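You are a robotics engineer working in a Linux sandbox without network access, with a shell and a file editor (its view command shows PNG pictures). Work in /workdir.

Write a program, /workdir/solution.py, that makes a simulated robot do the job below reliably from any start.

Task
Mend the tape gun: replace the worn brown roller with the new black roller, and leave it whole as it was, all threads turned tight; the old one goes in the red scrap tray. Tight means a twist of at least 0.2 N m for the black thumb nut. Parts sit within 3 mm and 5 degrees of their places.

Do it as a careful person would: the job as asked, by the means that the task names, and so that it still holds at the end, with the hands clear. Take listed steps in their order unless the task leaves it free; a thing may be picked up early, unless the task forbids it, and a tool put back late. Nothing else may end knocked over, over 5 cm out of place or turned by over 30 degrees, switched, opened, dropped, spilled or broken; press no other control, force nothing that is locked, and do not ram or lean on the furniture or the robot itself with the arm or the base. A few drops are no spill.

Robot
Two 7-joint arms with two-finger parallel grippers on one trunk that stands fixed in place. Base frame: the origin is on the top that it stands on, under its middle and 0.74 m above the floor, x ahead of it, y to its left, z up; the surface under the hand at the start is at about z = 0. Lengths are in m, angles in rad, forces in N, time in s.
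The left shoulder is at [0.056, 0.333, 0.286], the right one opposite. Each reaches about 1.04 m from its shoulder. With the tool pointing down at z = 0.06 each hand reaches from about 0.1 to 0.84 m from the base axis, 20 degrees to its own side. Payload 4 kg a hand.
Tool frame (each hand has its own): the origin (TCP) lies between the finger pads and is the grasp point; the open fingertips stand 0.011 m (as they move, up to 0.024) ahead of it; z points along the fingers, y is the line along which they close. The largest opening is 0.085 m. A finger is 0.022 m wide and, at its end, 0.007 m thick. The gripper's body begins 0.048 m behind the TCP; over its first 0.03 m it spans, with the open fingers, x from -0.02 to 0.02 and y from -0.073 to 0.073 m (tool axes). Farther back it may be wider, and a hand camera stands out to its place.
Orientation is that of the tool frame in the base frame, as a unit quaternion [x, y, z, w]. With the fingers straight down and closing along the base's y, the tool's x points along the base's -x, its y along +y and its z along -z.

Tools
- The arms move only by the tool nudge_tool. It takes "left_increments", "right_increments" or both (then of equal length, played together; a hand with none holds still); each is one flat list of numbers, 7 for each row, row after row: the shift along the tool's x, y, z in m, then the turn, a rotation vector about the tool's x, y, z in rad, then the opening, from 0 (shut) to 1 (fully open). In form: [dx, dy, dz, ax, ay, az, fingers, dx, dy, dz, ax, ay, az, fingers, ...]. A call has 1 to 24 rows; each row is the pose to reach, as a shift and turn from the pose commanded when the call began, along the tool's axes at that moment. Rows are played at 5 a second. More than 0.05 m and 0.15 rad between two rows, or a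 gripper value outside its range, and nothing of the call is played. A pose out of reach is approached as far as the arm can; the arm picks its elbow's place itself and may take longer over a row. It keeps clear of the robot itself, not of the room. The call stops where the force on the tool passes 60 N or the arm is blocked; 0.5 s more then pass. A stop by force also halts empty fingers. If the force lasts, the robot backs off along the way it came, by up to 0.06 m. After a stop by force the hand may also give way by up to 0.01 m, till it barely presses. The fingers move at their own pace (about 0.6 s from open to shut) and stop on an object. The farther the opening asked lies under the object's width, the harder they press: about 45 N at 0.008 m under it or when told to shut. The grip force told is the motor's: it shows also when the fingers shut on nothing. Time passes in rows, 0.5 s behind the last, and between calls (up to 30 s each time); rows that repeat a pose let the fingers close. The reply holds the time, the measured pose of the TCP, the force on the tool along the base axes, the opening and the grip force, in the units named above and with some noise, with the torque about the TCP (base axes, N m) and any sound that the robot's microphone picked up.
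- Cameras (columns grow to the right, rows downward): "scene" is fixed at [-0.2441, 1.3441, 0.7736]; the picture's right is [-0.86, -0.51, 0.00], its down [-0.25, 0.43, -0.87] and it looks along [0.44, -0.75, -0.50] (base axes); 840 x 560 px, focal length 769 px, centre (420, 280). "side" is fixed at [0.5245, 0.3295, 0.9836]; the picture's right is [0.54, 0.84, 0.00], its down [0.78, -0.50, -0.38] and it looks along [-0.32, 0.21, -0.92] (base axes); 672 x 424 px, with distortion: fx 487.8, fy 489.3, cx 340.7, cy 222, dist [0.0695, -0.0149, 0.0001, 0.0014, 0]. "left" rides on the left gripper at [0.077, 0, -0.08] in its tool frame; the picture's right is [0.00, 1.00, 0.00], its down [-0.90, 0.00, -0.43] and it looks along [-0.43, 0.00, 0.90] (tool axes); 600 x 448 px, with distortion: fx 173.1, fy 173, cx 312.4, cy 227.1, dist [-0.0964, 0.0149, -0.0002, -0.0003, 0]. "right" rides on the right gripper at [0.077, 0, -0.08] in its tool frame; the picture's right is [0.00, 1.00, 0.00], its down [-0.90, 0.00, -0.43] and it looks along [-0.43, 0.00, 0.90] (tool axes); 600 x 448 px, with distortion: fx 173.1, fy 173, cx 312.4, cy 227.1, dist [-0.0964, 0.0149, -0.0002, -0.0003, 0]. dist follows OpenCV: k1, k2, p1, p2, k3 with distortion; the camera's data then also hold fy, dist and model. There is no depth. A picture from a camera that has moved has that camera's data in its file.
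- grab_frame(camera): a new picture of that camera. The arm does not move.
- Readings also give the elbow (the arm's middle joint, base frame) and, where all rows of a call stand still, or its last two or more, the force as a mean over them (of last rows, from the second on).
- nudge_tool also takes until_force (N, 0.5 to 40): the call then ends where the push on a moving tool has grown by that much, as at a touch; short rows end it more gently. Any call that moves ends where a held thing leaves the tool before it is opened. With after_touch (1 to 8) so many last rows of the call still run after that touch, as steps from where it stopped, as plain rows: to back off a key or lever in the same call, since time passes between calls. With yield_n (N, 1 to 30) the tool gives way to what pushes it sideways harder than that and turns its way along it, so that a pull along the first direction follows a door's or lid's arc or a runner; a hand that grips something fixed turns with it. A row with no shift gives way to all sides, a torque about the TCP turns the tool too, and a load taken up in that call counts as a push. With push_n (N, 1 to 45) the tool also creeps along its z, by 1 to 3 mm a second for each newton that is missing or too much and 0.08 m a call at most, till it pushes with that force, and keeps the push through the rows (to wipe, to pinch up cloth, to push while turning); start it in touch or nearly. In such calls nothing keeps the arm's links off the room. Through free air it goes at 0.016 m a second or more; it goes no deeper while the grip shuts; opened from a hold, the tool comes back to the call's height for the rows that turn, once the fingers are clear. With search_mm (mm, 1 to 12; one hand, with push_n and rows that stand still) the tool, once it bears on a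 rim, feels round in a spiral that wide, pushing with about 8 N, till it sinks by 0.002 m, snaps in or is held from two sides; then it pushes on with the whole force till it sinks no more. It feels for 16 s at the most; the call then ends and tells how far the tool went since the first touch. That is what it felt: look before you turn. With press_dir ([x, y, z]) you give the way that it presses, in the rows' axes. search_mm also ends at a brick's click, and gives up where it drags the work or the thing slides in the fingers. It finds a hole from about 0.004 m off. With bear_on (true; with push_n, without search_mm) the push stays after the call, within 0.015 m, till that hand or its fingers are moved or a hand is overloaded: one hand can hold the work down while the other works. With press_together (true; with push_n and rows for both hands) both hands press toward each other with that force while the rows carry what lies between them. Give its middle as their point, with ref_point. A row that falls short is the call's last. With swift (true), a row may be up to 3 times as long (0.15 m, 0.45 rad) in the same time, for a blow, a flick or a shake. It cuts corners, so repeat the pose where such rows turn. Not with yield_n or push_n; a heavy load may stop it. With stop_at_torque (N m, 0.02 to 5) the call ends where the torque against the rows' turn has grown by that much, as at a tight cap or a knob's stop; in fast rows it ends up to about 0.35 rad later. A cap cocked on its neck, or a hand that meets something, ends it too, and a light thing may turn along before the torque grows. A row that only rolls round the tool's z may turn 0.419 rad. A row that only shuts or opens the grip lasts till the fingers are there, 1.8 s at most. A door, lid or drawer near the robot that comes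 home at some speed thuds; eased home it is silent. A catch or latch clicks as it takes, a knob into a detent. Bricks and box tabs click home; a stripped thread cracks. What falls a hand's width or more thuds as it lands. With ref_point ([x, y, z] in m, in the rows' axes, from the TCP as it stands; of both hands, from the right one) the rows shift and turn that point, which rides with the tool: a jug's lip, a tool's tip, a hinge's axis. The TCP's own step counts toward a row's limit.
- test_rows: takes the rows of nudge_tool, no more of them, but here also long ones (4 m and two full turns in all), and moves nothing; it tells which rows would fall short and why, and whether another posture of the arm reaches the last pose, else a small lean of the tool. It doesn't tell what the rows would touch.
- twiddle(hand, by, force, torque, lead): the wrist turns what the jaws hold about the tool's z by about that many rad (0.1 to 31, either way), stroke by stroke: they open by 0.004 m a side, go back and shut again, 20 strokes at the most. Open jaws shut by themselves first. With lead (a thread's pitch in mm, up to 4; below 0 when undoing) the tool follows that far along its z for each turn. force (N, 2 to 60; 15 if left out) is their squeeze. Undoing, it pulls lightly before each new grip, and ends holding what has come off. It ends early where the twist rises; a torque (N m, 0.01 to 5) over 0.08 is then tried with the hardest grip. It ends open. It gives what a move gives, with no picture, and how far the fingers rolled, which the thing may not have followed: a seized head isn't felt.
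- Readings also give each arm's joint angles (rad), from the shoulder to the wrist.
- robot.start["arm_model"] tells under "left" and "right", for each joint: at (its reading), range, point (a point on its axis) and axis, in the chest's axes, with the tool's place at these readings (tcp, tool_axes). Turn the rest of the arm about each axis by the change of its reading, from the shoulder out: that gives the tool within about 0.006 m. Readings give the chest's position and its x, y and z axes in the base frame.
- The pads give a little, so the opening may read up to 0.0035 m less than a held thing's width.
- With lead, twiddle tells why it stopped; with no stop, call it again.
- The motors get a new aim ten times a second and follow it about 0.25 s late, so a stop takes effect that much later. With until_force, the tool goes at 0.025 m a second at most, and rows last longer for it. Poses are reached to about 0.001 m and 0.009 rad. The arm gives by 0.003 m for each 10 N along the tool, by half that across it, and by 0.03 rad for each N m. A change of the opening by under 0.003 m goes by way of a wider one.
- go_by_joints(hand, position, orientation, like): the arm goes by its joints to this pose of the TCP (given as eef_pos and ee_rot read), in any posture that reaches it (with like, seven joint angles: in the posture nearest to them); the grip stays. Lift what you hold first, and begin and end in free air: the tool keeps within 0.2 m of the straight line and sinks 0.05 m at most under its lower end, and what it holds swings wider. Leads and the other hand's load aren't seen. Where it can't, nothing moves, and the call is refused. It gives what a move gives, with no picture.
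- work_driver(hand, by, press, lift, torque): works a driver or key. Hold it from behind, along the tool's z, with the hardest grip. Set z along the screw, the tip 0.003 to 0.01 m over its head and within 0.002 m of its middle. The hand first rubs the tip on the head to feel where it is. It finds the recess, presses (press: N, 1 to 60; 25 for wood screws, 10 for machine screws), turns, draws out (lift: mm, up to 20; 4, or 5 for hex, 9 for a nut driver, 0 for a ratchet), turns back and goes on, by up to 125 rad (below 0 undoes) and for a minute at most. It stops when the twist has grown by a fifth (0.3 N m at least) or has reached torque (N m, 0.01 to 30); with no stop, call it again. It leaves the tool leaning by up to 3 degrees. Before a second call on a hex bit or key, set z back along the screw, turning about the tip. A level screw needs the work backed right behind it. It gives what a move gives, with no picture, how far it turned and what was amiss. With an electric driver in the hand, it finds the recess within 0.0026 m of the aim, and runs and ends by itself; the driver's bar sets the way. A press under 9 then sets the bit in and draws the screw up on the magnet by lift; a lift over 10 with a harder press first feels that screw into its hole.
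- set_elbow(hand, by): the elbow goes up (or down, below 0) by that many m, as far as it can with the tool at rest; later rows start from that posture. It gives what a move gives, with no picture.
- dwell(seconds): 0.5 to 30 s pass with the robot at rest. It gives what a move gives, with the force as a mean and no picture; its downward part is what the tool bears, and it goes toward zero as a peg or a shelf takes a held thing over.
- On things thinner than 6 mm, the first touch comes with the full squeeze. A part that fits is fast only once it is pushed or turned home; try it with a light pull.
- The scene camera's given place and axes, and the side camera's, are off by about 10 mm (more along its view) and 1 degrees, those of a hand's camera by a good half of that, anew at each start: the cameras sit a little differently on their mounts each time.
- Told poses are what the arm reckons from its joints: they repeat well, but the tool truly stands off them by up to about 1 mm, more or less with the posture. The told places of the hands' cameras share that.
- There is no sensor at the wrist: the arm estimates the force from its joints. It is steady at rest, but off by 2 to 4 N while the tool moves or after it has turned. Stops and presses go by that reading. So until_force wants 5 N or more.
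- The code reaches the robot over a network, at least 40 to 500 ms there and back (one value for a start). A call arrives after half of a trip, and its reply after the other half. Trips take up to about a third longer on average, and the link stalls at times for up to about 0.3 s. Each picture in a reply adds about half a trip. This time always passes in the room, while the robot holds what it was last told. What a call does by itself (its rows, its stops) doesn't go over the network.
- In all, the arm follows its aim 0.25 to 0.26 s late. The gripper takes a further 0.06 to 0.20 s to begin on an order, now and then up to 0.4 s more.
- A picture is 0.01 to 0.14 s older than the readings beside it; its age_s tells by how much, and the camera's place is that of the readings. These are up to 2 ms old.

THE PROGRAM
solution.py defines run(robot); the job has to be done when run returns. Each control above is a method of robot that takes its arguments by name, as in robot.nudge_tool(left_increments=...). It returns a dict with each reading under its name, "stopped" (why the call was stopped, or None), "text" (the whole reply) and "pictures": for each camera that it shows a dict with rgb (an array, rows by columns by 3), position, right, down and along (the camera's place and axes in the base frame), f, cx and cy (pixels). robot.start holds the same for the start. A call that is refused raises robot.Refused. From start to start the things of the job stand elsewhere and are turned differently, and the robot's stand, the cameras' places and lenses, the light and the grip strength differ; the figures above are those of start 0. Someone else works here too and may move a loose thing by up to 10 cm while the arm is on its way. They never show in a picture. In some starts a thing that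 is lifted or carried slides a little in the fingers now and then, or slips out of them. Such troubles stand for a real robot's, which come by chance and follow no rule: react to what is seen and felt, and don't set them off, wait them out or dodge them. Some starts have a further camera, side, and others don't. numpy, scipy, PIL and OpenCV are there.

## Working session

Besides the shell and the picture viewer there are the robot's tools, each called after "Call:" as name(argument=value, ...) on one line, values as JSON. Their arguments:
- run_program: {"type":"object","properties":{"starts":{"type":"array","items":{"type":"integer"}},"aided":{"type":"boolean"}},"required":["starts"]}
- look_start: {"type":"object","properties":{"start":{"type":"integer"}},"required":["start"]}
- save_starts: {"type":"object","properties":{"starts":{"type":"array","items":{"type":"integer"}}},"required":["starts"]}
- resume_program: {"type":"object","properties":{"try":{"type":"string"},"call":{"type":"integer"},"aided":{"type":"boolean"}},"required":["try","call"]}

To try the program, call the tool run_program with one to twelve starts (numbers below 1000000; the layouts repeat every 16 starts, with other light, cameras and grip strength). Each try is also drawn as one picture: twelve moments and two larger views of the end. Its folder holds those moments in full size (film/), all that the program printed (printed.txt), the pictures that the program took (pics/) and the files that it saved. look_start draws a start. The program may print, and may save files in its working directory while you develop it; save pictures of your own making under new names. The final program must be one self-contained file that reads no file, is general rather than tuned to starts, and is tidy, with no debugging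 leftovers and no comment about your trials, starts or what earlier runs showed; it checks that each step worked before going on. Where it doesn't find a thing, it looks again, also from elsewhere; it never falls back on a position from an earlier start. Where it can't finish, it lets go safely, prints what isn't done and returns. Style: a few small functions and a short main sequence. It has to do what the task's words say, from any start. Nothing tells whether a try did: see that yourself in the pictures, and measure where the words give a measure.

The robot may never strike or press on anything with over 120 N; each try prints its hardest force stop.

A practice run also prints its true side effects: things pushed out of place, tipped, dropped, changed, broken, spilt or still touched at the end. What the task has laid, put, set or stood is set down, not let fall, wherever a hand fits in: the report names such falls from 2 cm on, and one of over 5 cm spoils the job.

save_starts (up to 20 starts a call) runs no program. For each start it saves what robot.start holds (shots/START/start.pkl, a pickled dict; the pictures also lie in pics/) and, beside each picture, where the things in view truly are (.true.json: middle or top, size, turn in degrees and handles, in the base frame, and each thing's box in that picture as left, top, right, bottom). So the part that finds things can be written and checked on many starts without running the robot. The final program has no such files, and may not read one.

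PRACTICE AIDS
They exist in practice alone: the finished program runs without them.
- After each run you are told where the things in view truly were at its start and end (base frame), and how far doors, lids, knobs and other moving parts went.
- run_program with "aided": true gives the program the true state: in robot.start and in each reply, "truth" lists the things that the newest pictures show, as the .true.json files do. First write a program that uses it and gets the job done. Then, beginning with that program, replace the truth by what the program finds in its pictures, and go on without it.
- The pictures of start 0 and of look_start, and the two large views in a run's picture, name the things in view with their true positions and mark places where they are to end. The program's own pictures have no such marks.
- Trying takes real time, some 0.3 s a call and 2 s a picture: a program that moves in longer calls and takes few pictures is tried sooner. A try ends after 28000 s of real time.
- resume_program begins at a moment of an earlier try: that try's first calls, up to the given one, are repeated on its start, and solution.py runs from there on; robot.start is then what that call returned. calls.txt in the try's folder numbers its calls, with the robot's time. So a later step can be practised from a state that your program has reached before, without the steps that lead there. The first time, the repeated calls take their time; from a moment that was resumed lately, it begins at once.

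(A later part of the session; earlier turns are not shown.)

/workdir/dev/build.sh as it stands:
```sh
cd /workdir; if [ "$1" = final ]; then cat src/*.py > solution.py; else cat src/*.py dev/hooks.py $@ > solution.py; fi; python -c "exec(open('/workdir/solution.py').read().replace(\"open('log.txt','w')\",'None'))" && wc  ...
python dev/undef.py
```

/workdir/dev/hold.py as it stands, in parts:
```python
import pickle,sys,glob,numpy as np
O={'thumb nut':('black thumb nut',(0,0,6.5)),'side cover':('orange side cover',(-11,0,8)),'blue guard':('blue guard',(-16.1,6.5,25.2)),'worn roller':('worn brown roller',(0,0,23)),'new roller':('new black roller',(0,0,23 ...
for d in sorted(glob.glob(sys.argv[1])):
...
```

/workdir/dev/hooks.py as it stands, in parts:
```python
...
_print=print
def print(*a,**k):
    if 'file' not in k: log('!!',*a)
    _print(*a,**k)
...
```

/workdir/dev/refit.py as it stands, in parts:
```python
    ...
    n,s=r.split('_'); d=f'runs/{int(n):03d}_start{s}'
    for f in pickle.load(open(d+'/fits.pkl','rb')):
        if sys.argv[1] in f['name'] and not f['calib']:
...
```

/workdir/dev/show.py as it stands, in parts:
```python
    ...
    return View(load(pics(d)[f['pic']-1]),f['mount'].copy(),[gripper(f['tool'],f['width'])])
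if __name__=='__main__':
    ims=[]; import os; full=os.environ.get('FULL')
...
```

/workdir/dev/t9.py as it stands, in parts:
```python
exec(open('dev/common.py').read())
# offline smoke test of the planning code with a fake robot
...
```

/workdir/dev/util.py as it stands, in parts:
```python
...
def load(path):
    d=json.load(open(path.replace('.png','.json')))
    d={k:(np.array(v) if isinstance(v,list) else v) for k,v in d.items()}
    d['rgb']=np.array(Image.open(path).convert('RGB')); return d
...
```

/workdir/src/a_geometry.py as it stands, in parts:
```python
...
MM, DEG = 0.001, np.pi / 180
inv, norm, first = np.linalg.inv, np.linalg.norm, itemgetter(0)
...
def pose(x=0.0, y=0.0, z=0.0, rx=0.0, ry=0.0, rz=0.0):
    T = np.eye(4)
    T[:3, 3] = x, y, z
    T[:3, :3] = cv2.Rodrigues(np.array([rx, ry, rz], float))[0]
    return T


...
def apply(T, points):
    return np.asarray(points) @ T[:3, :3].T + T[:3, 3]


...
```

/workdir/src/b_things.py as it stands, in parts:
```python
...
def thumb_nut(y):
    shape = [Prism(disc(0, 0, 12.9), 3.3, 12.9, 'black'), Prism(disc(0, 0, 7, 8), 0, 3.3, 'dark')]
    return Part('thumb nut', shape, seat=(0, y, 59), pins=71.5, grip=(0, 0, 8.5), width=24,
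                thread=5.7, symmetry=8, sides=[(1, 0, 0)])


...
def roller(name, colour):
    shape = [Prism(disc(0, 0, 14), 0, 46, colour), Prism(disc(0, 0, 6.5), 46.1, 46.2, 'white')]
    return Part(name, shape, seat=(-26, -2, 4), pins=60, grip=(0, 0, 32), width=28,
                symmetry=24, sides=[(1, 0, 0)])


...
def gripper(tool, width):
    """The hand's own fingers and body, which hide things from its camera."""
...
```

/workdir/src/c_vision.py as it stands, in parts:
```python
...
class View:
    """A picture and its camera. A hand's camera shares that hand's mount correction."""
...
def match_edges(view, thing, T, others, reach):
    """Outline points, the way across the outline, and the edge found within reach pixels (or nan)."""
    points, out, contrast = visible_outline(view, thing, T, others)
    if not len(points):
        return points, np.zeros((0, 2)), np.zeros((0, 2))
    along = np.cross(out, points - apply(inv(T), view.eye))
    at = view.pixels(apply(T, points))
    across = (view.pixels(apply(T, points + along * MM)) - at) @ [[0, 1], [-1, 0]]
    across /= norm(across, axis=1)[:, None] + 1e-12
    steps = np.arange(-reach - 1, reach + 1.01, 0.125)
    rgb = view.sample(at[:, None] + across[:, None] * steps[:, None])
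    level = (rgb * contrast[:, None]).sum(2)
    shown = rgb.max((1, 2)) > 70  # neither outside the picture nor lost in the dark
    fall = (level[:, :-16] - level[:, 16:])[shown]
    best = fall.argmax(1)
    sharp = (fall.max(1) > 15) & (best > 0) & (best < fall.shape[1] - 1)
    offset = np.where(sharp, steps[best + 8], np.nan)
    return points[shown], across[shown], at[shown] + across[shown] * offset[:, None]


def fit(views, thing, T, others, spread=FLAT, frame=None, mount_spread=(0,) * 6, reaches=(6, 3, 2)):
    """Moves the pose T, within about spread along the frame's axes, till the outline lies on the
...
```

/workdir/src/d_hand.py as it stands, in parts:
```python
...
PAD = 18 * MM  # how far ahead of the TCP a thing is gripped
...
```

Call:
resume_program(try="023_start22", call=224, aided=true)

```text
start 22: the program ran to its end; ended at 338 s after 2 calls; force stops 0; side effects: none; picture: runs/024_start22/film.png
truly, at the start (base frame, m): orange tape gun middle [0.357, 0.168, 0.036], turned -37.0 degrees; new black roller middle [0.473, 0.466, 0.023], turned -71.0 degrees; blue guard middle [0.322, 0.24, 0.029], turned -37.0 degrees; orange side cover middle [0.322, 0.232, 0.063], turned -37.0 degrees; black thumb nut middle [0.356, 0.259, 0.065], turned -37.0 degrees; black thumb nut middle [0.305, 0.192, 0.065], turned -37.0 degrees; worn brown roller middle [0.308, 0.24, 0.027], turned -37.0 degrees; red scrap tray top [0.108, 0.095, 0.004], turned -159.0 degrees; tape gun leaflet middle [0.534, -0.021, 0.133], turned -133.0 degrees; green spares tray middle [0.507, 0.379, 0.011], turned -145.0 degrees; red scrap tray middle [0.108, 0.095, 0.011], turned -159.0 degrees
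truly, at the end (base frame, m): orange tape gun middle [0.368, 0.169, 0.036], turned -22.0 degrees; new black roller middle [0.473, 0.466, 0.023], turned -71.0 degrees; blue guard middle [0.315, 0.23, 0.029], turned -23.0 degrees; orange side cover middle [0.317, 0.221, 0.063], turned -21.0 degrees; black thumb nut middle [0.27, 0.12, 0.007], turned -96.0 degrees; black thumb nut middle [0.311, 0.178, 0.069], turned -136.0 degrees; worn brown roller middle [0.302, 0.225, 0.027], turned -22.0 degrees; red scrap tray top [0.108, 0.095, 0.004], turned -159.0 degrees; red scrap tray middle [0.108, 0.095, 0.011], turned -159.0 degrees; green spares tray middle [0.507, 0.379, 0.011], turned -145.0 degrees; tape gun leaflet middle [0.534, -0.021, 0.133], turned -133.0 degrees
t: 336.6
left_eef_pos: [0.3118, 0.1816, 0.0892]
left_ee_rot: [0.984, 0.181, -0.001, 0.0]
left_contact_force: [-0.8, 0.5, 0.3]
left_wrist_torque: [-0.1, -0.07, -0.22]
left_width: 0.0396
left_gripper_force: 0.1
left_joint angles: [0.597, 0.363, 0.089, 2.309, -0.073, 0.473, -0.812]
left_elbow: [0.187, 0.25, 0.679]
right_eef_pos: [0.2786, -0.0735, 0.3781]
right_ee_rot: [1.0, 0.026, 0.001, -0.001]
right_contact_force: [-1.9, 4.5, -3.9]
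right_wrist_torque: [-1.26, -0.8, 0.27]
right_width: 0.0851
right_gripper_force: 0.1
right_joint angles: [0.623, 0.061, -0.255, 1.569, 0.014, 1.51, -0.826]
right_elbow: [0.0831, -0.3199, 0.7061]
left joints allow a turn about the tool's z of: [5.411, -3.491]
chest position: [-0.0001, -0.0001, 0.2859]
chest axes: [[1.0, 0.0, 0.0], [0.0, 1.0, 0.0], [0.0, 0.0, 1.0]]
337.4 [0.599, 0.361, 0.094, 2.311, -0.084, 0.471, -0.826] [0.187, 0.25, 0.679] [0.3114, 0.1817, 0.0891] ['t: 337.4', "left joints allow a turn about the tool's z of: [5.411, -3.491]"]
338.2 [0.62, 0.363, 0.108, 2.307, -0.075, 0.475, -0.857] [0.186, 0.247, 0.679] [0.3125, 0.1813, 0.0893] ['t: 338.2', "left joints allow a turn about the tool's z of: [5.411, -3.491]"]
```

```bash
cd /workdir; cat dev/refit.py; cat > dev/t10.py <<'EOF'
exec(open('dev/common.py').read())
import os
O={'tape gun':('orange tape gun',(56.1,-29.1,36)),'thumb nut':('black thumb nut',(0,0,6.5)),'side cover':('orange side cover',(-11,0,8)),'blue guard':('blue guard',(-16.1,6.5,25.2)),'worn roller':('worn brown roller',(0,0,23)),'new roller':('new black roller',(0,0,23))}
def make(n,T=None):
    t={'tape gun':tape_gun,'thumb nut':lambda:thumb_nut(42),'side cover':side_cover,'blue guard':blue_guard,'worn roller':lambda:roller(n,'brown'),'new roller':lambda:roller(n,'black'),'red scrap tray':scrap_tray}[n](); t.pose=T; return t
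def cases(pat,sel):
    for d in sorted(glob.glob(pat)):
        if not os.path.exists(d+'/fits.pkl'): continue
        done=set()
        for f in pickle.load(open(d+'/fits.pkl','rb')):
            p=glob.glob(f"{d}/pics/{f['pic']:03d}_*t.png")
            if p and f['name'] in O and sel(f) and (f['pic'],f['name']) not in done:
                done.add((f['pic'],f['name']))
                n,o=O[f['name']]; ts=[t for t in f['truth'] if t['name']==n]
                if ts:
                    f['true']=np.array(min(ts,key=lambda t:norm(apply(f['T'],np.array(o)*MM)-t['centre']))['centre']); f['o']=np.array(o)*MM; f['run']=d[5:]
                    v=View(load(p[0]),f['mount'].copy(),[gripper(f['tool'],f['width'])])
                    if np.allclose(v.told,f['told'],atol=1e-3): yield f,v
if __name__=='__main__':
  src=open('src/c_vision.py').read()
  C=list(cases('runs/02[13]_start*',lambda f:f['spread'][1]==0 and f['share']>0.55))
  for g in (1,1.6,2.2):
    exec(src.replace("    best = fall.argmax(1)\n",f"    lin=((rgb**{g})*contrast[:,None]).sum(2); best=(lin[:,:-16]-lin[:,16:])[shown].argmax(1)\n"))
    R={}
    for f,v in C:
        th=make(f['name']); T0=f['T'].copy(); T0[:3,3]+=f['true']-apply(T0,f['o'])
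        s,T=fit([v],th,T0,[make(*o) for o in f['others']],np.array([MM,0,1.5*MM,0,3*DEG,0])*2,f['tool']@pose(z=PAD),reaches=(4,2,2))
        R.setdefault(f['name'],[]).append([*((apply(T,f['o'])-f['true'])@f['tool'][:3,:3])[[0,2]]/MM,s])
    for k,v in R.items(): print(g,k,len(v),np.round(np.mean(v,0),2),np.round(np.std(v,0),2))
EOF
python dev/t10.py; cat > dev/x2.py <<'EOF'

def run(robot):
    _print(robot.start['text'])
EOF
sh dev/build.sh dev/x2.py
```

```text
# usage: refit.py name run...   redo the recorded fits of that thing with the current code
src=open('dev/show.py').read(); __name__='x'; exec(src)
h=open('dev/hooks.py').read(); _S={}; exec(h[h.index('_OFF='):h.index('class _Robot')])
for r in sys.argv[2:]:
    n,s=r.split('_'); d=f'runs/{int(n):03d}_start{s}'
    for f in pickle.load(open(d+'/fits.pkl','rb')):
        if sys.argv[1] in f['name'] and not f['calib']:
            th=mk(f['name']); _S['truth']=f['truth']; held=f['spread'][1]==0
            sh,T=fit([viewof(d,f)],th,f['T0'],[mk(*o) for o in f['others']],f['spread'],f['tool']@pose(z=PAD) if held else None)
            print(r,f['pic'],'held' if held else '',f"{f['share']:.2f}->{sh:.2f}",_err(th,T))
1233 solution.py
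```

Call:
resume_program(try="023_start22", call=226)

```text
start 22: the program ran to its end; ended at 342 s after 0 calls; force stops 0; side effects: gun nut is still touched; picture: runs/025_start22/film.png
truly, at the start (base frame, m): orange tape gun middle [0.357, 0.168, 0.036], turned -37.0 degrees; new black roller middle [0.473, 0.466, 0.023], turned -71.0 degrees; blue guard middle [0.322, 0.24, 0.029], turned -37.0 degrees; orange side cover middle [0.322, 0.232, 0.063], turned -37.0 degrees; black thumb nut middle [0.356, 0.259, 0.065], turned -37.0 degrees; black thumb nut middle [0.305, 0.192, 0.065], turned -37.0 degrees; worn brown roller middle [0.308, 0.24, 0.027], turned -37.0 degrees; red scrap tray top [0.108, 0.095, 0.004], turned -159.0 degrees; tape gun leaflet middle [0.534, -0.021, 0.133], turned -133.0 degrees; green spares tray middle [0.507, 0.379, 0.011], turned -145.0 degrees; red scrap tray middle [0.108, 0.095, 0.011], turned -159.0 degrees
truly, at the end (base frame, m): orange tape gun middle [0.391, 0.142, 0.036], turned -13.0 degrees; new black roller middle [0.473, 0.466, 0.023], turned -71.0 degrees; blue guard middle [0.328, 0.192, 0.029], turned -13.0 degrees; orange side cover middle [0.332, 0.184, 0.063], turned -13.0 degrees; black thumb nut middle [0.27, 0.12, 0.007], turned -96.0 degrees; black thumb nut middle [0.333, 0.142, 0.069], turned -122.0 degrees; worn brown roller middle [0.316, 0.186, 0.027], turned -13.0 degrees; red scrap tray top [0.108, 0.095, 0.004], turned -159.0 degrees; red scrap tray middle [0.108, 0.095, 0.011], turned -159.0 degrees; green spares tray middle [0.507, 0.379, 0.011], turned -145.0 degrees; tape gun leaflet middle [0.534, -0.021, 0.133], turned -133.0 degrees
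t: 342.0
left_eef_pos: [0.3105, 0.181, 0.0888]
left_ee_rot: [-0.197, 0.98, 0.001, 0.0]
left_contact_force: [-2.3, -0.9, -0.4]
left_wrist_torque: [0.62, -0.31, -0.17]
left_width: 0.0392
left_gripper_force: 0.1
left_joint angles: [-0.063, 0.497, -0.787, 2.288, 0.653, 0.592, 1.518]
left_elbow: [0.256, 0.35, 0.658]
right_eef_pos: [0.2786, -0.0735, 0.3781]
right_ee_rot: [1.0, 0.026, 0.001, -0.001]
right_contact_force: [-1.9, 5.0, -2.3]
right_wrist_torque: [-1.37, -0.79, 0.27]
right_width: 0.0851
right_gripper_force: 0.1
right_joint angles: [0.623, 0.061, -0.255, 1.569, 0.014, 1.51, -0.826]
right_elbow: [0.0831, -0.3199, 0.7061]
left joints allow a turn about the tool's z of: [2.269, -6.283]
chest position: [-0.0001, -0.0001, 0.2859]
chest axes: [[1.0, 0.0, 0.0], [0.0, 1.0, 0.0], [0.0, 0.0, 1.0]]
```

```bash
cd /workdir && wc -l src/*.py dev/*.py dev/*.sh && cat src/a_geometry.py src/b_things.py
```

```text
   112 src/a_geometry.py
    98 src/b_things.py
   214 src/c_vision.py
   125 src/d_hand.py
   139 src/e_bench.py
   461 src/f_job.py
    29 dev/common.py
    18 dev/e1.py
    41 dev/e10.py
    36 dev/e11.py
    14 dev/e2.py
    23 dev/e3.py
    13 dev/e4.py
    28 dev/e5.py
    31 dev/e6.py
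    34 dev/e7.py
    35 dev/e8.py
    32 dev/e9.py
    11 dev/ed.py
    48 dev/fitgeo.py
    54 dev/fitgeo2.py
    19 dev/geo.py
    11 dev/hold.py
    81 dev/hooks.py
    60 dev/lib0.py
    15 dev/mont.py
    10 dev/nutrel.py
    18 dev/r1.py
    10 dev/refit.py
    18 dev/show.py
    13 dev/t1.py
    29 dev/t10.py
    11 dev/t5.py
    13 dev/t6.py
    13 dev/t7.py
     8 dev/t8.py
    27 dev/t9.py
     8 dev/undef.py
    25 dev/util.py
    62 dev/vis0.py
    14 dev/x1.py
     3 dev/x2.py
    32 dev/x3.py
     2 dev/build.sh
     2 dev/lg.sh
  2100 total
import copy
from functools import cached_property
from itertools import islice, pairwise, product
from operator import itemgetter

import cv2
import numpy as np
from scipy import ndimage
from scipy.optimize import least_squares
from scipy.spatial.transform import Rotation

MM, DEG = 0.001, np.pi / 180
inv, norm, first = np.linalg.inv, np.linalg.norm, itemgetter(0)


class Trouble(Exception):
    """A step did not go as expected; it is begun again from what is seen then."""


# ---------------------------------------------------------------- poses (4 x 4 matrices)

def pose(x=0.0, y=0.0, z=0.0, rx=0.0, ry=0.0, rz=0.0):
    T = np.eye(4)
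    T[:3, 3] = x, y, z
    T[:3, :3] = cv2.Rodrigues(np.array([rx, ry, rz], float))[0]
    return T


def parts_of(T):
    """The shift and the rotation vector of a pose."""
    return np.r_[T[:3, 3], Rotation.from_matrix(T[:3, :3]).as_rotvec()]


def apply(T, points):
    return np.asarray(points) @ T[:3, :3].T + T[:3, 3]


def raised(T, height):
    return pose(z=height) @ T


def heading_of(T):
    return np.arctan2(T[1, 0], T[0, 0])


def upright(T):
    return T[2, 2] > 0.9


def wrap(angle):
    return (angle + np.pi) % (2 * np.pi) - np.pi


def nearby(T, limit):
    """The pose shifted about the bench by up to limit, the least shift first."""
    steps = np.arange(-limit, limit + MM, 10 * MM)
    return (pose(x, y) @ T for x, y in sorted(((x, y) for x in steps for y in steps), key=norm))


# ---------------------------------------------------------------- shapes

class Prism:
    """A convex prism of one colour: an anticlockwise outline between two heights, in mm."""

    def __init__(self, outline, low, high, colour=None):
        xy = np.array(outline, float) * MM
        n = len(xy)
        i, j = np.arange(n), (np.arange(n) + 1) % n
        out = (xy[j] - xy) @ [[0, -1], [1, 0]]
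        out /= norm(out, axis=1)[:, None]
        self.colour = colour
        self.corners = np.r_[np.c_[xy, [low * MM] * n], np.c_[xy, [high * MM] * n]]
        self.normals = np.r_[np.c_[out, np.zeros(n)], [[0, 0, -1], [0, 0, 1]]]
        self.offsets = np.r_[(out * xy).sum(1), -low * MM, high * MM]
        # Each edge: its two corners, then the faces to its left and right.
        self.edges = np.r_[np.c_[i, j, i, [n] * n], np.c_[i + n, j + n, [n + 1] * n, i],
                           np.c_[j, j + n, i, j]]

    def shifted(self, shift):
        twin = copy.copy(self)
        twin.corners, twin.offsets = self.corners + shift, self.offsets + self.normals @ shift
        return twin

    def silhouette(self, eye):
        """Points along the outline as seen from eye, and the outward directions there."""
        facing = self.normals @ eye > self.offsets
        edges = self.edges[facing[self.edges[:, 2]] != facing[self.edges[:, 3]]]
        a, b = self.corners[edges[:, 0]], self.corners[edges[:, 1]]
        out = np.cross(b - a, eye - a) * np.where(facing[edges[:, 2]], 1, -1)[:, None]
        counts = np.ceil(norm(b - a, axis=1) / (2.5 * MM)).astype(int)
        k = np.repeat(np.arange(len(edges)), counts)
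        along = np.concatenate([(np.arange(c) + 0.5) / c for c in counts])[:, None]
        return a[k] + (b - a)[k] * along, (out / norm(out, axis=1)[:, None])[k]

    def crossing(self, eye, points, margin=0.0):
        """Where each ray from eye through a point enters (the point is at 1); inf if it misses."""
        room = self.offsets + margin * (self.normals[:, 2] == 0) - self.normals @ eye
        rate = (points - eye) @ self.normals.T + 1e-12
        enter = np.where(rate < 0, room / rate, 0).max(1)
        leave = np.where(rate > 0, room / rate, np.inf).min(1)
        return np.where(enter < leave, enter, np.inf)


def disc(x, y, radius, sides=24):
    angles = np.arange(sides) * 2 * np.pi / sides
    return np.c_[np.cos(angles), np.sin(angles)] * radius / np.cos(np.pi / sides) + [x, y]


def box(x0, x1, y0, y1):
    return [(x0, y0), (x1, y0), (x1, y1), (x0, y1)]



# ---------------------------------------------------------------- the things of the job

class Thing:
    """A rigid thing and where it was last seen. Its first prism bears its main colour."""

    def __init__(self, name, shape, symmetry=1, sides=()):
        self.name, self.shape, self.colour, self.pose = name, shape, shape[0].colour, None
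        self.symmetry = symmetry  # it looks the same in so many turns about its z
        self.sides = sides  # the directions in its frame that point down when it has fallen over

    def corners(self):
        return np.concatenate([prism.corners for prism in self.shape])

    def contains(self, points, margin):
        local = apply(inv(self.pose), points)
        return np.any([(local @ p.normals.T < p.offsets + margin).all(1) for p in self.shape], 0)

    def resting(self, T, floor=0.0):
        return raised(T, floor - apply(T, self.corners())[:, 2].min())

    def attitudes(self):
        """The ways in which it can rest on the bench, upright first."""
        turns = [Rotation.align_vectors([0, 0, -1], side)[0].as_rotvec() for side in self.sides]
        return [np.eye(4)] + [self.resting(pose(0, 0, 0, *turn)) for turn in turns]


class Part(Thing):
    """A part of the gun. In mm: its seat in the gun's frame, the height of the pins it goes over,
    the point where it is gripped, its width there and the length of its thread. Unless turn says
    otherwise, the fingers close along its y."""

    def __init__(self, name, shape, seat, pins, grip, width, thread=0, turn=0, **looks):
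        super().__init__(name, shape, **looks)
        self.seat, self.rise = pose(*np.multiply(seat, MM)), (pins - seat[2]) * MM
        self.grip, self.width, self.thread = np.multiply(grip, MM), width * MM, thread * MM
        self.turn = turn
        self.mounted = None  # its pose in the gun's frame while it is on the gun

    @property
    def height(self):
        return self.mounted[2, 3] - self.seat[2, 3]


def tape_gun():
    """The bare gun. Its frame: on the bench between the two studs, x toward the tape roll."""
    plate = [(-48.0, 17.5), (-48.0, -17.5), (-14.0, -57.5), (116.9, -48.4), (159.8, -12.9),
             (159.8, 44.7), (94.6, 74.3), (-14.0, 57.5)]
    handle = [(45, -47), (63, -131), (95, -124), (77, -40)]
    pins = [Prism(disc(*at, 8), 4, top, 'steel')
            for *at, top in ((0, 42, 4, 71), (0, -42, 4, 71), (-26, -2, 3, 60))]
    return Thing('tape gun', [Prism(plate, 0, 4, 'orange'), Prism(handle, 0, 34, 'dark'), *pins,
                              Prism(disc(102.1, 14.2, 53.5), 4, 50.4, 'tan'),
                              Prism(disc(102.1, 14.2, 37.1, 48), 50.5, 50.6, 'orange')])


def thumb_nut(y):
    shape = [Prism(disc(0, 0, 12.9), 3.3, 12.9, 'black'), Prism(disc(0, 0, 7, 8), 0, 3.3, 'dark')]
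    return Part('thumb nut', shape, seat=(0, y, 59), pins=71.5, grip=(0, 0, 8.5), width=24,
                thread=5.7, symmetry=8, sides=[(1, 0, 0)])


def side_cover():
    shape = [Prism(box(-40, 18, -56, 56), 0, 4, 'orange'), Prism(box(-4, 4, -20, 20), 4, 16, 'orange')]
    shape += [Prism(disc(x, y, 3.7, 12), 4.1, 4.2, 'hole') for x, y in ((0, 42), (0, -42), (-26, -2))]
    return Part('side cover', shape, seat=(0, 0, 55), pins=71.5, grip=(0, 0, 13), width=8, turn=90 * DEG)


def blue_guard():
    flap = [(-41, 61.3), (-6.5, 44.5), (-5, 47.5), (-39.5, 64.3)]
    walls = box(-2, 2, -40, 40), disc(0, 42, 8.3), disc(0, -42, 8.3), flap
    shape = [Prism(wall, 0, 51, 'blue') for wall in walls] + [Prism(box(-18, 2, -22, 18), 47, 51, 'blue')]
    return Part('blue guard', shape, seat=(0, 0, 4), pins=71.5, grip=(-15, -2, 46), width=40,
                sides=[(1, 0, 0), (-0.95, -0.3, 0.04)])


def roller(name, colour):
    shape = [Prism(disc(0, 0, 14), 0, 46, colour), Prism(disc(0, 0, 6.5), 46.1, 46.2, 'white')]
    return Part(name, shape, seat=(-26, -2, 4), pins=60, grip=(0, 0, 32), width=28,
                symmetry=24, sides=[(1, 0, 0)])


def scrap_tray():
    half = np.array([(64, -44), (64, 44), (59, 49), (-59, 49)])
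    return Thing('red scrap tray', [Prism(np.r_[half, -half], 0, 22, 'red')], 2)


def gripper(tool, width):
    """The hand's own fingers and body, which hide things from its camera."""
    gap = width / MM / 2
    tip = 25 - 13 * (gap / 42.5) ** 2.5
    links = (gap - 0.5, gap + 9, -16, tip), (gap + 4, gap + 24, -20, tip - 18), (min(gap, 16) - 1, gap + 45, -48, -16)
    fingers = [Prism(box(-12, 12, *span), low, high, 'dark')
               for inner, outer, low, high in links for span in ((inner, outer), (-outer, -inner))]
    hand = Thing('hand', [*fingers, Prism(box(-22, 22, -75, 75), -80, -46, 'dark')])
    hand.pose = tool
    return hand
```

```bash
cd /workdir && cat src/c_vision.py src/d_hand.py
```

```text
# ---------------------------------------------------------------- seeing

# Weights of red, green and blue under which a colour stands out from its surroundings.
CONTRAST = {'orange': (1, -1, 0), 'red': (0.5, -1, 0), 'hole': (-1, 1, 0), 'blue': (-0.5, -0.5, 1), 'black': (-0.5, -0.5, 0),
            'brown': (-1, 0.5, 0), 'white': (0.3, 0.3, 0.4)}
# Ranges of hue (degrees), saturation and brightness, once the bench is scaled to BENCH_RGB.
COLOURS = {'bench': (15, 65, 0.13, 0.40, 105, 999), 'brown': (15, 65, 0.25, 0.55, 45, 150),
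           'tan': (28, 60, 0.55, 1, 60, 999), 'orange': (6, 28, 0.62, 1, 45, 999),
           'red': (-20, 6, 0.45, 1, 45, 999), 'green': (95, 170, 0.35, 1, 35, 999),
           'blue': (-145, -85, 0.48, 1, 35, 999), 'black': (-180, 180, 0, 0.5, 0, 85)}
GROUNDS = 'bench', 'brown', 'red', 'green', 'orange'  # what a thing can stand on; shade looks brown
BENCH_RGB = np.array([200, 182, 150])
CELL, CORNER = 2 * MM, np.array([-0.1, -1.1])
BENCH = np.pad(np.moveaxis(np.mgrid[:500, :1100], 0, -1) * CELL + CORNER, ((0, 0), (0, 0), (0, 1)))
SEEN = 0.55  # the share of a thing's outline that must show for it to count as seen
FLAT = (10 * MM, 10 * MM, 0, 0, 0, 10 * DEG)  # how a thing that stands on the bench may be off


class View:
    """A picture and its camera. A hand's camera shares that hand's mount correction."""

    def __init__(self, picture, mount=np.eye(4), blinds=()):
        self.lens, self.mount, self.blinds = picture, mount, list(blinds)
        self.told = np.eye(4)
        self.told[:3] = np.transpose([picture[key] for key in ('right', 'down', 'along', 'position')])
        self.rgb = cv2.GaussianBlur(picture['rgb'].astype(np.float32), (0, 0), 0.6)
        rgb = self.sample(self.pixels(BENCH[75:350:6, 250:950:6])).reshape(-1, 3)
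        rgb = rgb[rgb.min(1) > 35]
        warmth = rgb[:, 0] / rgb[:, 2]
        if len(rgb) > 20:
            self.rgb *= BENCH_RGB / np.median(rgb[warmth >= np.median(warmth)], 0)

    @property
    def eye(self):
        return (self.told @ self.mount)[:3, 3]

    def pixels(self, points):
        lens = self.lens
        k1, k2, p1, p2, k3 = lens.get('dist', np.zeros(5))
        local = apply(inv(self.told @ self.mount), points)
        x, y = np.moveaxis(np.clip(local[..., :2] / np.maximum(local[..., 2:], MM), -2.6, 2.6), -1, 0)
        r = x * x + y * y
        gain = np.maximum(1 + r * (k1 + r * (k2 + r * k3)), 0.7)
        u = x * gain + 2 * p1 * x * y + p2 * (r + 2 * x * x)
        v = y * gain + 2 * p2 * x * y + p1 * (r + 2 * y * y)
        return np.stack([lens['f'] * u + lens['cx'], lens.get('fy', lens['f']) * v + lens['cy']], -1)

    def sample(self, pixels):
        """The picture's values at a table of pixels; nan outside it."""
        values = cv2.remap(self.rgb, pixels.astype(np.float32), None, cv2.INTER_CUBIC)
        inside = (pixels > 2) & (pixels < np.array(self.rgb.shape[1::-1]) - 3)
        return np.where(inside.all(-1, keepdims=True), np.maximum(values, 1), np.nan)

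    def colours(self, points):
        """For each colour, at which of a table of points the picture shows it."""
        rgb = self.sample(self.pixels(points))
        hue, saturation, value = np.moveaxis(cv2.cvtColor(rgb, cv2.COLOR_RGB2HSV), -1, 0)
        hue = (hue + 180) % 360 - 180
        masks = {name: (h0 <= hue) & (hue < h1) & (s0 <= saturation) & (saturation <= s1)
                 & (v0 <= value) & (value < v1) for name, (h0, h1, s0, s1, v0, v1) in COLOURS.items()}
        black = masks['black'] | (value < 30)
        return {**masks, 'black': black, 'dark': black, 'any': value > 0}

    @cached_property
    def map(self):
        """The picture's colours, cast onto the cells of the bench."""
        return self.colours(BENCH)

    def cells(self, points):
        """The cells of the bench that lie behind these points."""
        eye = self.eye
        behind = eye[:2] + (points[:, :2] - eye[:2]) * eye[2] / np.maximum(eye[2] - points[:, 2:], 0.01)
        return np.round((behind - CORNER) / CELL).astype(np.int32)

    def paint(self, prisms):
        """Draws prisms, each with its pose and its shade, onto the cells of the bench."""
        canvas = np.zeros(BENCH.shape[:2], np.uint8)
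        for prism, T, shade in prisms:
            hull = cv2.convexHull(self.cells(apply(T, prism.corners))[:, ::-1].copy())
            cv2.fillConvexPoly(canvas, hull, int(shade))
        return canvas

    def cover(self, things):
        """The cells of the bench that these things hide."""
        return self.paint((prism, thing.pose, 1) for thing in things for prism in thing.shape) > 0


def at_cells(values, points):
    cells = np.clip((points[:, :2] - CORNER) / CELL, 0, np.array(values.shape) - 1).astype(int)
    return values[cells[:, 0], cells[:, 1]]


def grown(mask, cells):
    return cv2.dilate(np.uint8(mask), np.ones((2 * cells + 1,) * 2)) > 0


def overlap(mask, stencil):
    """How many cells of the mask the stencil covers, for each shift of the stencil."""
    return cv2.filter2D(np.float32(mask), -1, np.float32(stencil), borderType=cv2.BORDER_CONSTANT)


def candidates(view, thing, others, rest=np.eye(4)):
    """Poses, resting as given, in which the thing would explain a patch of its colour; with scores."""
    hidden = view.paint((prism, other.pose, 1) for other in others + view.blinds for prism in other.shape
                        if prism.colour == thing.colour or other.pose[2, 3] + prism.corners[-1, 2] > 0.03)
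    seen = view.map['any'] & ~grown(hidden, 2)
    clutter = seen & ~np.any([view.map[colour] for colour in GROUNDS if colour != thing.colour], 0)
    patches, _ = ndimage.label(grown(view.map[thing.colour] & seen, 1))
    corners = apply(rest, thing.corners())
    middle, span = (corners.min(0) + corners.max(0)) / 2, norm(np.ptp(corners, axis=0)) / CELL
    layers = sorted(thing.shape, key=lambda prism: apply(rest, prism.corners)[:, 2].max())
    shades = {colour: shade for shade, colour in enumerate({prism.colour for prism in layers}, 1)}
    for label, window in enumerate(ndimage.find_objects(patches), 1):
        cells = np.argwhere(patches[window] == label) + [window[0].start, window[1].start]
        if not 0.05 < len(cells) / span ** 2 < 3:
            continue
        behind = np.r_[cells.mean(0) * CELL + CORNER, 0]
        centre = behind + (view.eye - behind) * middle[2] / view.eye[2]
        near = tuple(slice(max(int(cell - span), 0), int(cell + span)) for cell in cells.mean(0))
        scored = []
        for turn in np.arange(0, 360 / (thing.symmetry if upright(rest) else 1), 15) * DEG:
            T = pose(*centre, rz=turn) @ pose(*-middle) @ rest
            drawn = view.paint((prism, T, shades[prism.colour]) for prism in layers)[near]
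            alike = sum(overlap(view.map[colour][near] & seen[near], drawn == shade)
                        for colour, shade in shades.items() if colour in view.map)
            shown = np.maximum(overlap(seen[near], drawn > 0), 0.7 * np.count_nonzero(drawn))
            score = alike / (1 + shown + overlap(clutter[near], grown(drawn, 5) & (drawn == 0)))
            shift = np.unravel_index(score.argmax(), score.shape) - np.array(score.shape) // 2
            scored.append((score.max(), pose(*shift * CELL * (1 - middle[2] / view.eye[2])) @ T))
        yield from (found for found in sorted(scored, key=first)[-2:] if found[0] > 0.45)


def floor_under(view, thing, T):
    """The height that a thing stands at: that of the bench, or of a tray's floor or the gun's plate."""
    corners = apply(T, thing.corners())
    around = view.colours((corners * 1.8 - corners.mean(0) * 0.8)[None] * [1, 1, 0])
    higher = sum(around[colour].sum() for colour in ('red', 'green', 'orange') if colour != thing.colour)
    return 4 * MM if higher > around['bench'].sum() else 0.0


def visible_outline(view, thing, T, others):
    """The points of the outline that should show as edges, their outward ways and their contrasts."""
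    eye = apply(inv(T), view.eye)
    outlines = [(prism, *prism.silhouette(eye)) for prism in thing.shape if prism.colour in CONTRAST]
    owners = np.array([prism for prism, points, _ in outlines for _ in points])
    points, out = (np.concatenate([outline[i] for outline in outlines]) for i in (1, 2))
    depth, backdrop = np.full(len(points), np.inf), np.full(len(points), None)
    for shape, U in [(thing.shape, T), *((other.shape, other.pose) for other in others + view.blinds)]:
        for prism in shape:
            enter = prism.crossing(apply(inv(U), view.eye), apply(inv(U) @ T, points), 1.5 * MM)
            nearer = (enter < depth) & (owners != prism)
            depth[nearer], backdrop[nearer] = enter[nearer], prism.colour
    keep = (depth > 0.99) & (backdrop != [prism.colour for prism in owners])
    return points[keep], out[keep], np.array([CONTRAST[prism.colour] for prism in owners])[keep]


def match_edges(view, thing, T, others, reach):
    """Outline points, the way across the outline, and the edge found within reach pixels (or nan)."""
    points, out, contrast = visible_outline(view, thing, T, others)
    if not len(points):
        return points, np.zeros((0, 2)), np.zeros((0, 2))
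    along = np.cross(out, points - apply(inv(T), view.eye))
    at = view.pixels(apply(T, points))
    across = (view.pixels(apply(T, points + along * MM)) - at) @ [[0, 1], [-1, 0]]
    across /= norm(across, axis=1)[:, None] + 1e-12
    steps = np.arange(-reach - 1, reach + 1.01, 0.125)
    rgb = view.sample(at[:, None] + across[:, None] * steps[:, None])
    level = (rgb * contrast[:, None]).sum(2)
    shown = rgb.max((1, 2)) > 70  # neither outside the picture nor lost in the dark
    fall = (level[:, :-16] - level[:, 16:])[shown]
    best = fall.argmax(1)
    sharp = (fall.max(1) > 15) & (best > 0) & (best < fall.shape[1] - 1)
    offset = np.where(sharp, steps[best + 8], np.nan)
    return points[shown], across[shown], at[shown] + across[shown] * offset[:, None]


def fit(views, thing, T, others, spread=FLAT, frame=None, mount_spread=(0,) * 6, reaches=(6, 3, 2)):
    """Moves the pose T, within about spread along the frame's axes, till the outline lies on the
    pictures' edges. Returns the share of the outline that does, and the pose."""
    frame = pose(*T[:3, 3]) if frame is None else frame
    spread, mount = np.r_[spread, mount_spread], views[0].mount
    told, free = mount.copy(), np.zeros(np.count_nonzero(spread))

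    def moved(values):
        change = np.zeros(12)
        change[spread > 0] = values * spread[spread > 0]
        mount[:] = told @ pose(*change[6:])
        return frame @ pose(*change[:6]) @ inv(frame) @ T

    def misses(values):
        U = moved(values)
        off = [((view.pixels(apply(U, points)) - edge) * across).sum(1)
               for view, (points, across, edge) in zip(views, matches)]
        return np.nan_to_num(np.concatenate(off), nan=9)

    def costs(values):
        off = misses(values) * 5 / reach
        return np.r_[np.sign(off) * np.sqrt(np.log1p(off ** 2)), 1.5 * values]

    for reach in reaches:
        matches = [match_edges(view, thing, moved(free), others, reach) for view in views]
        free = least_squares(costs, free, max_nfev=25).x
    off = misses(free)
    return np.sum(abs(off) < 1.0) / max(len(off), 8), moved(free)


def track(views, thing, T, others, reaches=(6, 3, 2)):
    """Fits a thing that stands near T. Returns the share of its outline that is seen, and its pose."""
    if isinstance(thing, Part):
        T = thing.resting(T, floor_under(views[-1], thing, T))
    turns = thing.symmetry <= 2 or not upright(T)
    return fit(views, thing, T, others, (*FLAT[:5], FLAT[5] * turns), reaches=reaches)


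# ---------------------------------------------------------------- a hand

HIGH, LOOKOUT = 0.15, 0.33  # heights of the TCP for carrying and for looking around
PAD = 18 * MM  # how far ahead of the TCP a thing is gripped


def facing(point, heading, lean=0.0):
    """The tool gripping a point from above, its camera toward heading and raised by lean."""
    return pose(*point, rz=heading) @ pose(ry=-lean) @ pose(rx=np.pi) @ pose(z=-PAD)


def at_height(T, height):
    return raised(T, max(height - T[2, 3], 0))


class Hand:
    def __init__(self, robot, side):
        self.robot, self.side, self.sign = robot, side, 1 if side == 'left' else -1
        self.shoulder = np.array([0.06, 0.33 * self.sign, 0.286])
        self.reply, self.opening = robot.start, 0.085
        self.home = self.anchor = self.pose  # where it began, and where it last turned a nut
        self.mount, self.calibrated = np.eye(4), False  # how the camera truly sits, against what is told
        self.part, self.hold = None, None  # what it carries, and that part's pose in the tool frame

    def reading(self, name):
        return self.reply[f'{self.side}_{name}']

    @property
    def pose(self):
        return pose(*self.reading('eef_pos'), *Rotation.from_quat(self.reading('ee_rot')).as_rotvec())

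    def view(self):
        picture = self.robot.grab_frame(camera=self.side)['pictures'][self.side]
        return View(picture, self.mount, [gripper(self.pose, self.reading('width'))])

    def bearing(self, T):
        x, y = T[:2, 3] - self.shoulder[:2]
        return np.arctan2(y, x)

    def roll(self, tool):
        """About how far the wrist is rolled from the middle of its range."""
        return wrap(heading_of(tool) - self.bearing(tool))

    def slack(self, tool):
        """By about how much a tool pose is in reach and clear of the other arm and the mast."""
        stretch = norm(apply(tool, [0, 0, -0.3095]) - self.shoulder)
        body = apply(tool, [[0, 0, -0.08], [0.04, 0, -0.1], [0, 0, -0.3]])[:, :2]
        from_arm = norm(body - self.shoulder[:2] * [1, -1], axis=1) - [0.12, 0.13, 0.12]
        from_mast = norm(body, axis=1) - [0.075, 0.1, 0.075]
        return min(stretch - 0.245, 0.725 - stretch, *from_arm, *from_mast)

    def rows(self, steps):
        numbers = [[*parts_of(step), np.clip(opening / 0.085, 0, 1)] for step, opening in steps]
        return {f'{self.side}_increments': np.ravel(numbers).tolist()}

    def can_reach(self, *tools):
        """Whether the hand could travel to these poses, one after the other."""
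        way = [T for start, end in pairwise((self.pose, *tools)) for T in (*self.route(start, end), end)]
        steps = [(inv(self.pose) @ T, 0.04) for T in way]
        return 'fall short' not in self.robot.test_rows(**self.rows(steps))['text']

    def play(self, steps, **options):
        """Plays rows, each a change of pose and an opening, and checks what the hand carries."""
        self.reply = self.robot.nudge_tool(**self.rows(steps), **options)
        self.opening = steps[-1][1]
        part = self.part
        if part:
            part.pose = self.pose @ self.hold
            if self.reading('width') < part.width - 4 * MM:
                self.part = part.pose = None
                raise Trouble(f'the {part.name} slipped out of the fingers')

    def move(self, *targets, step=0.04, **options):
        """Goes straight through the targets. False if a touch that was asked for ended it."""
        for _ in range(6):
            start = here = self.pose
            path = []
            for index, target in enumerate(targets):
                change = parts_of(inv(here) @ target)
                count = int(max(norm(change[:3]) / step, norm(change[3:]) / 0.14)) + 1
                path += [(index, here @ pose(*change * (k + 1) / count)) for k in range(count)]
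                here = target
            self.play([(inv(start) @ T, self.opening) for _, T in path[:24]], **options)
            if 'left the tool' in self.reply['text']:
                continue
            if 'out of reach' in self.reply['text'] or self.reply['stopped'] and not options:
                raise Trouble(f'the {self.side} hand did not get where it was sent')
            if self.reply['stopped'] or len(path) <= 24:
                return not self.reply['stopped']
            targets = targets[path[24][0]:]
        raise Trouble(f'the {self.side} hand makes no headway')

    def route(self, start, end):
        """The way to above a tool pose: over everything on the bench, and round the robot."""
        start, end = at_height(start, HIGH), at_height(end, HIGH)
        middle = (start + end) / 2
        roll = (self.roll(start) + self.roll(end)) / 2
        halfway = facing(middle[:3, 3] - [0, 0, PAD], self.bearing(middle) + roll, middle[2, 0])
        least = min(self.slack(start), self.slack(end), 0.01) - MM
        return start, next((T for T in nearby(halfway, 0.1) if self.slack(T) > least), halfway), end

    def travel(self, tool):
        self.move(*self.route(self.pose, tool), step=0.025 if self.part else 0.04)

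    def swing(self, tool):
        """Goes by the joints, high over the bench, into a plain elbow-up posture."""
        top = at_height(self.pose, 0.38)
        self.move(next((T for T in nearby(top, 0.2) if self.slack(T) > 0), top))
        bearing, turn = -self.sign * self.bearing(tool), -self.sign * heading_of(tool)
        self.reply = self.robot.go_by_joints(
            hand=self.side, position=tool[:3, 3].tolist(),
            orientation=Rotation.from_matrix(tool[:3, :3]).as_quat().tolist(),
            like=[float(bearing), 0.5, 0.0, 1.4, 0.0, 1.2, float(wrap(turn - bearing))])

    def fingers(self, opening):
        self.play([(np.eye(4), opening)])

    def let_go(self):
        self.part = None
        self.fingers(self.reading('width') + 10 * MM)

    def push(self):
        return self.reading('contact_force')[2]
```

```bash
cd /workdir && cat src/e_bench.py
```

```text
# ---------------------------------------------------------------- what is where on the bench

# Places to look from, in the gun's frame: x, y, the TCP's height and the camera's heading in degrees.
SEARCH_PLACES = ((0.03, -0.06), (0.03, 0.08), (0.03, 0.24), (0.12, 0.12, LOOKOUT, 90),
                 (0.12, -0.1, LOOKOUT, 60), (0.03, -0.25), (0.1, -0.42))
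ROOM_PLACES = ((0.05, 0.15), (0.05, -0.2), (-0.03, -0.02))
CALIBRATION_PLACES = ((0.08, -0.04, 0.28, 90), (0.02, 0.12, 0.22, 10), (0, -0.12, 0.17, 0),
                      (0.13, -0.02, HIGH, 90), (0.07, -0.03, HIGH, 140), (0, -0.02, HIGH, 90))


class Bench:
    def __init__(self, robot):
        self.robot = robot
        self.hands = [Hand(robot, 'left'), Hand(robot, 'right')]  # the one that suits the gun comes first
        self.hand = None  # the one at work
        self.gun, self.tray = tape_gun(), scrap_tray()
        self.nuts, self.cover, self.guard = [thumb_nut(42), thumb_nut(-42)], side_cover(), blue_guard()
        self.old, self.new = roller('worn roller', 'brown'), roller('new roller', 'black')
        self.parts = [*self.nuts, self.cover, self.guard, self.old, self.new]
        for part in self.parts[:-1]:
            part.mounted = part.seat
        self.place = None  # where the gun stood when it was first touched
        self.headroom = np.ones(BENCH.shape[:2])  # for each cell, how far it is from anything tall

    def others(self, thing):
        return [t for t in (self.gun, *self.parts) if t is not thing and t.pose is not None]

    def other_hand(self, hand):
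        return next(other for other in self.hands if other is not hand)

    def whole_gun(self):
        return Thing(self.gun.name, self.gun.shape + [
            prism.shifted(part.mounted[:3, 3])
            for part in self.parts if part.mounted is not None for prism in part.shape])

    def note(self, thing, T):
        thing.pose = T
        for part in self.parts:
            if part.mounted is not None:
                part.pose = self.gun.pose @ part.mounted

    def vantage(self, x=0.03, y=0.0, z=LOOKOUT, heading=0):
        """A tool pose in reach near a place in the gun's frame."""
        tool = self.gun.pose @ facing((x, y, z - PAD), heading * DEG)
        return next((T for T in nearby(tool, 0.3) if self.hand.slack(T) > 0.025), tool)

    def overview(self, *place):
        self.hand.travel(self.vantage(*place))
        return self.hand.view()

    def overviews(self, places=SEARCH_PLACES):
        return (self.overview(*place) for place in places if self.hand.can_reach(self.vantage(*place)))

    def search(self, views, thing):
        """Looks for a thing all over the last view; all the views must bear it out. True if found."""
        model, others = thing, self.others(thing)
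        if thing is self.gun:
            model, others = self.whole_gun(), [part for part in others if part.mounted is None]
        for rest in thing.attitudes():
            fits = [(score, *track(views, model, T, others, (10, 5, 3, 2)))
                    for score, T in candidates(views[-1], model, others, rest)
                    if norm((T - self.gun.pose)[:3, 3]) < 0.55]
            fits = [(score + share, T) for score, share, T in fits if share > SEEN + 0.25 * (len(views) > 1)]
            if fits:
                self.note(thing, max(fits, key=first)[1])
                return True
        return False

    def find(self, thing):
        """Searches for a thing in pairs of views, from one place after another."""
        thing.pose = thing.pose if thing is self.gun else None
        if not any(self.search(pair, thing) for pair in pairwise(self.overviews())):
            raise Trouble(f'the {thing.name} is nowhere to be seen')

    def look(self, thing):
        """Measures a thing, and what the hand holds, from where the hand is. Returns the view."""
        view, before = self.hand.view(), thing.pose
        if self.hand.part:
            self.look_in_hand(view)
        share, T = track([view], thing, before, self.others(thing))
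        if share < SEEN or norm((T - before)[:3, 3]) > 15 * MM:
            self.find(thing)
            raise Trouble(f'the {thing.name} was not seen where it had been')
        self.note(thing, T)
        return view

    def look_in_hand(self, view):
        hand, part = self.hand, self.hand.part
        for scale, reaches in ((1, (4, 2, 2)), (4, (14, 8, 4, 2))):
            spread = scale * np.array([MM, 0, 1.5 * MM, 0, 3 * DEG, 0])
            share, T = fit([view], part, part.pose, self.others(part), spread, hand.pose @ pose(z=PAD),
                           reaches=reaches)
            if share > SEEN:
                part.pose, hand.hold = T, inv(hand.pose) @ T
                return

    def park(self, hand):
        """Swings a hand aside, no nearer to the wall behind the bench than it stood at the start."""
        bearing = hand.bearing(hand.home) + hand.sign * 45 * DEG
        aside = pose(*hand.shoulder[:2], rz=bearing) @ facing((0.45, 0, 0.36), 0)
        rearward = self.gun.pose[:3, 0]
        hand.swing(pose(*rearward * min((hand.home - aside)[:3, 3] @ rearward, 0)) @ aside)

    def use(self, hand):
        """Parks the other hand, swings this one over the gun, and calibrates its camera if need be."""
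        if hand is not self.hand:
            self.park(self.other_hand(hand))
            self.hand = hand
            hand.swing(self.vantage())
            hand.fingers(0.036)
        if not hand.calibrated:
            self.calibrate(hand)

    def calibrate(self, hand):
        """Fits the gun's pose and the camera's mount to views from all round."""
        hand.mount[:], share = np.eye(4), 0
        views = list(islice((view for view in self.overviews() if self.search([view], self.gun)), 1))
        side = np.sign(across(hand, self.gun.pose))
        for view in self.overviews(np.multiply(CALIBRATION_PLACES, (1, side, 1, side)) if views else ()):
            views.append(view)
            share, T = fit(views, self.whole_gun(), self.gun.pose, [], FLAT,
                           mount_spread=[5 * MM] * 3 + [0.6 * DEG] * 3, reaches=(12, 8, 4, 2))
            self.note(self.gun, T)
        hand.calibrated = len(views) > 3 and share > 0.78
        if not hand.calibrated:
            raise Trouble('the views of the tape gun do not agree')

    def room(self, without=None):
        """Looks around and returns, for each cell, how far it is from anything that is not bare bench."""
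        bare, tall = np.zeros((2, *BENCH.shape[:2]), bool)
        for view in self.overviews(ROOM_PLACES):
            known = view.cover(self.others(None))
            bare |= (view.map['bench'] | view.map['brown']) & ~known
            tall |= view.map['any'] & ~known & ~np.any([view.map[colour] for colour in COLOURS], 0)
            if without:
                bare |= grown(view.cover(without), 4)
        self.headroom = ndimage.distance_transform_edt(~ndimage.binary_opening(tall & ~bare, iterations=5)) * CELL
        return ndimage.distance_transform_edt(~ndimage.binary_opening(~bare)) * CELL
```

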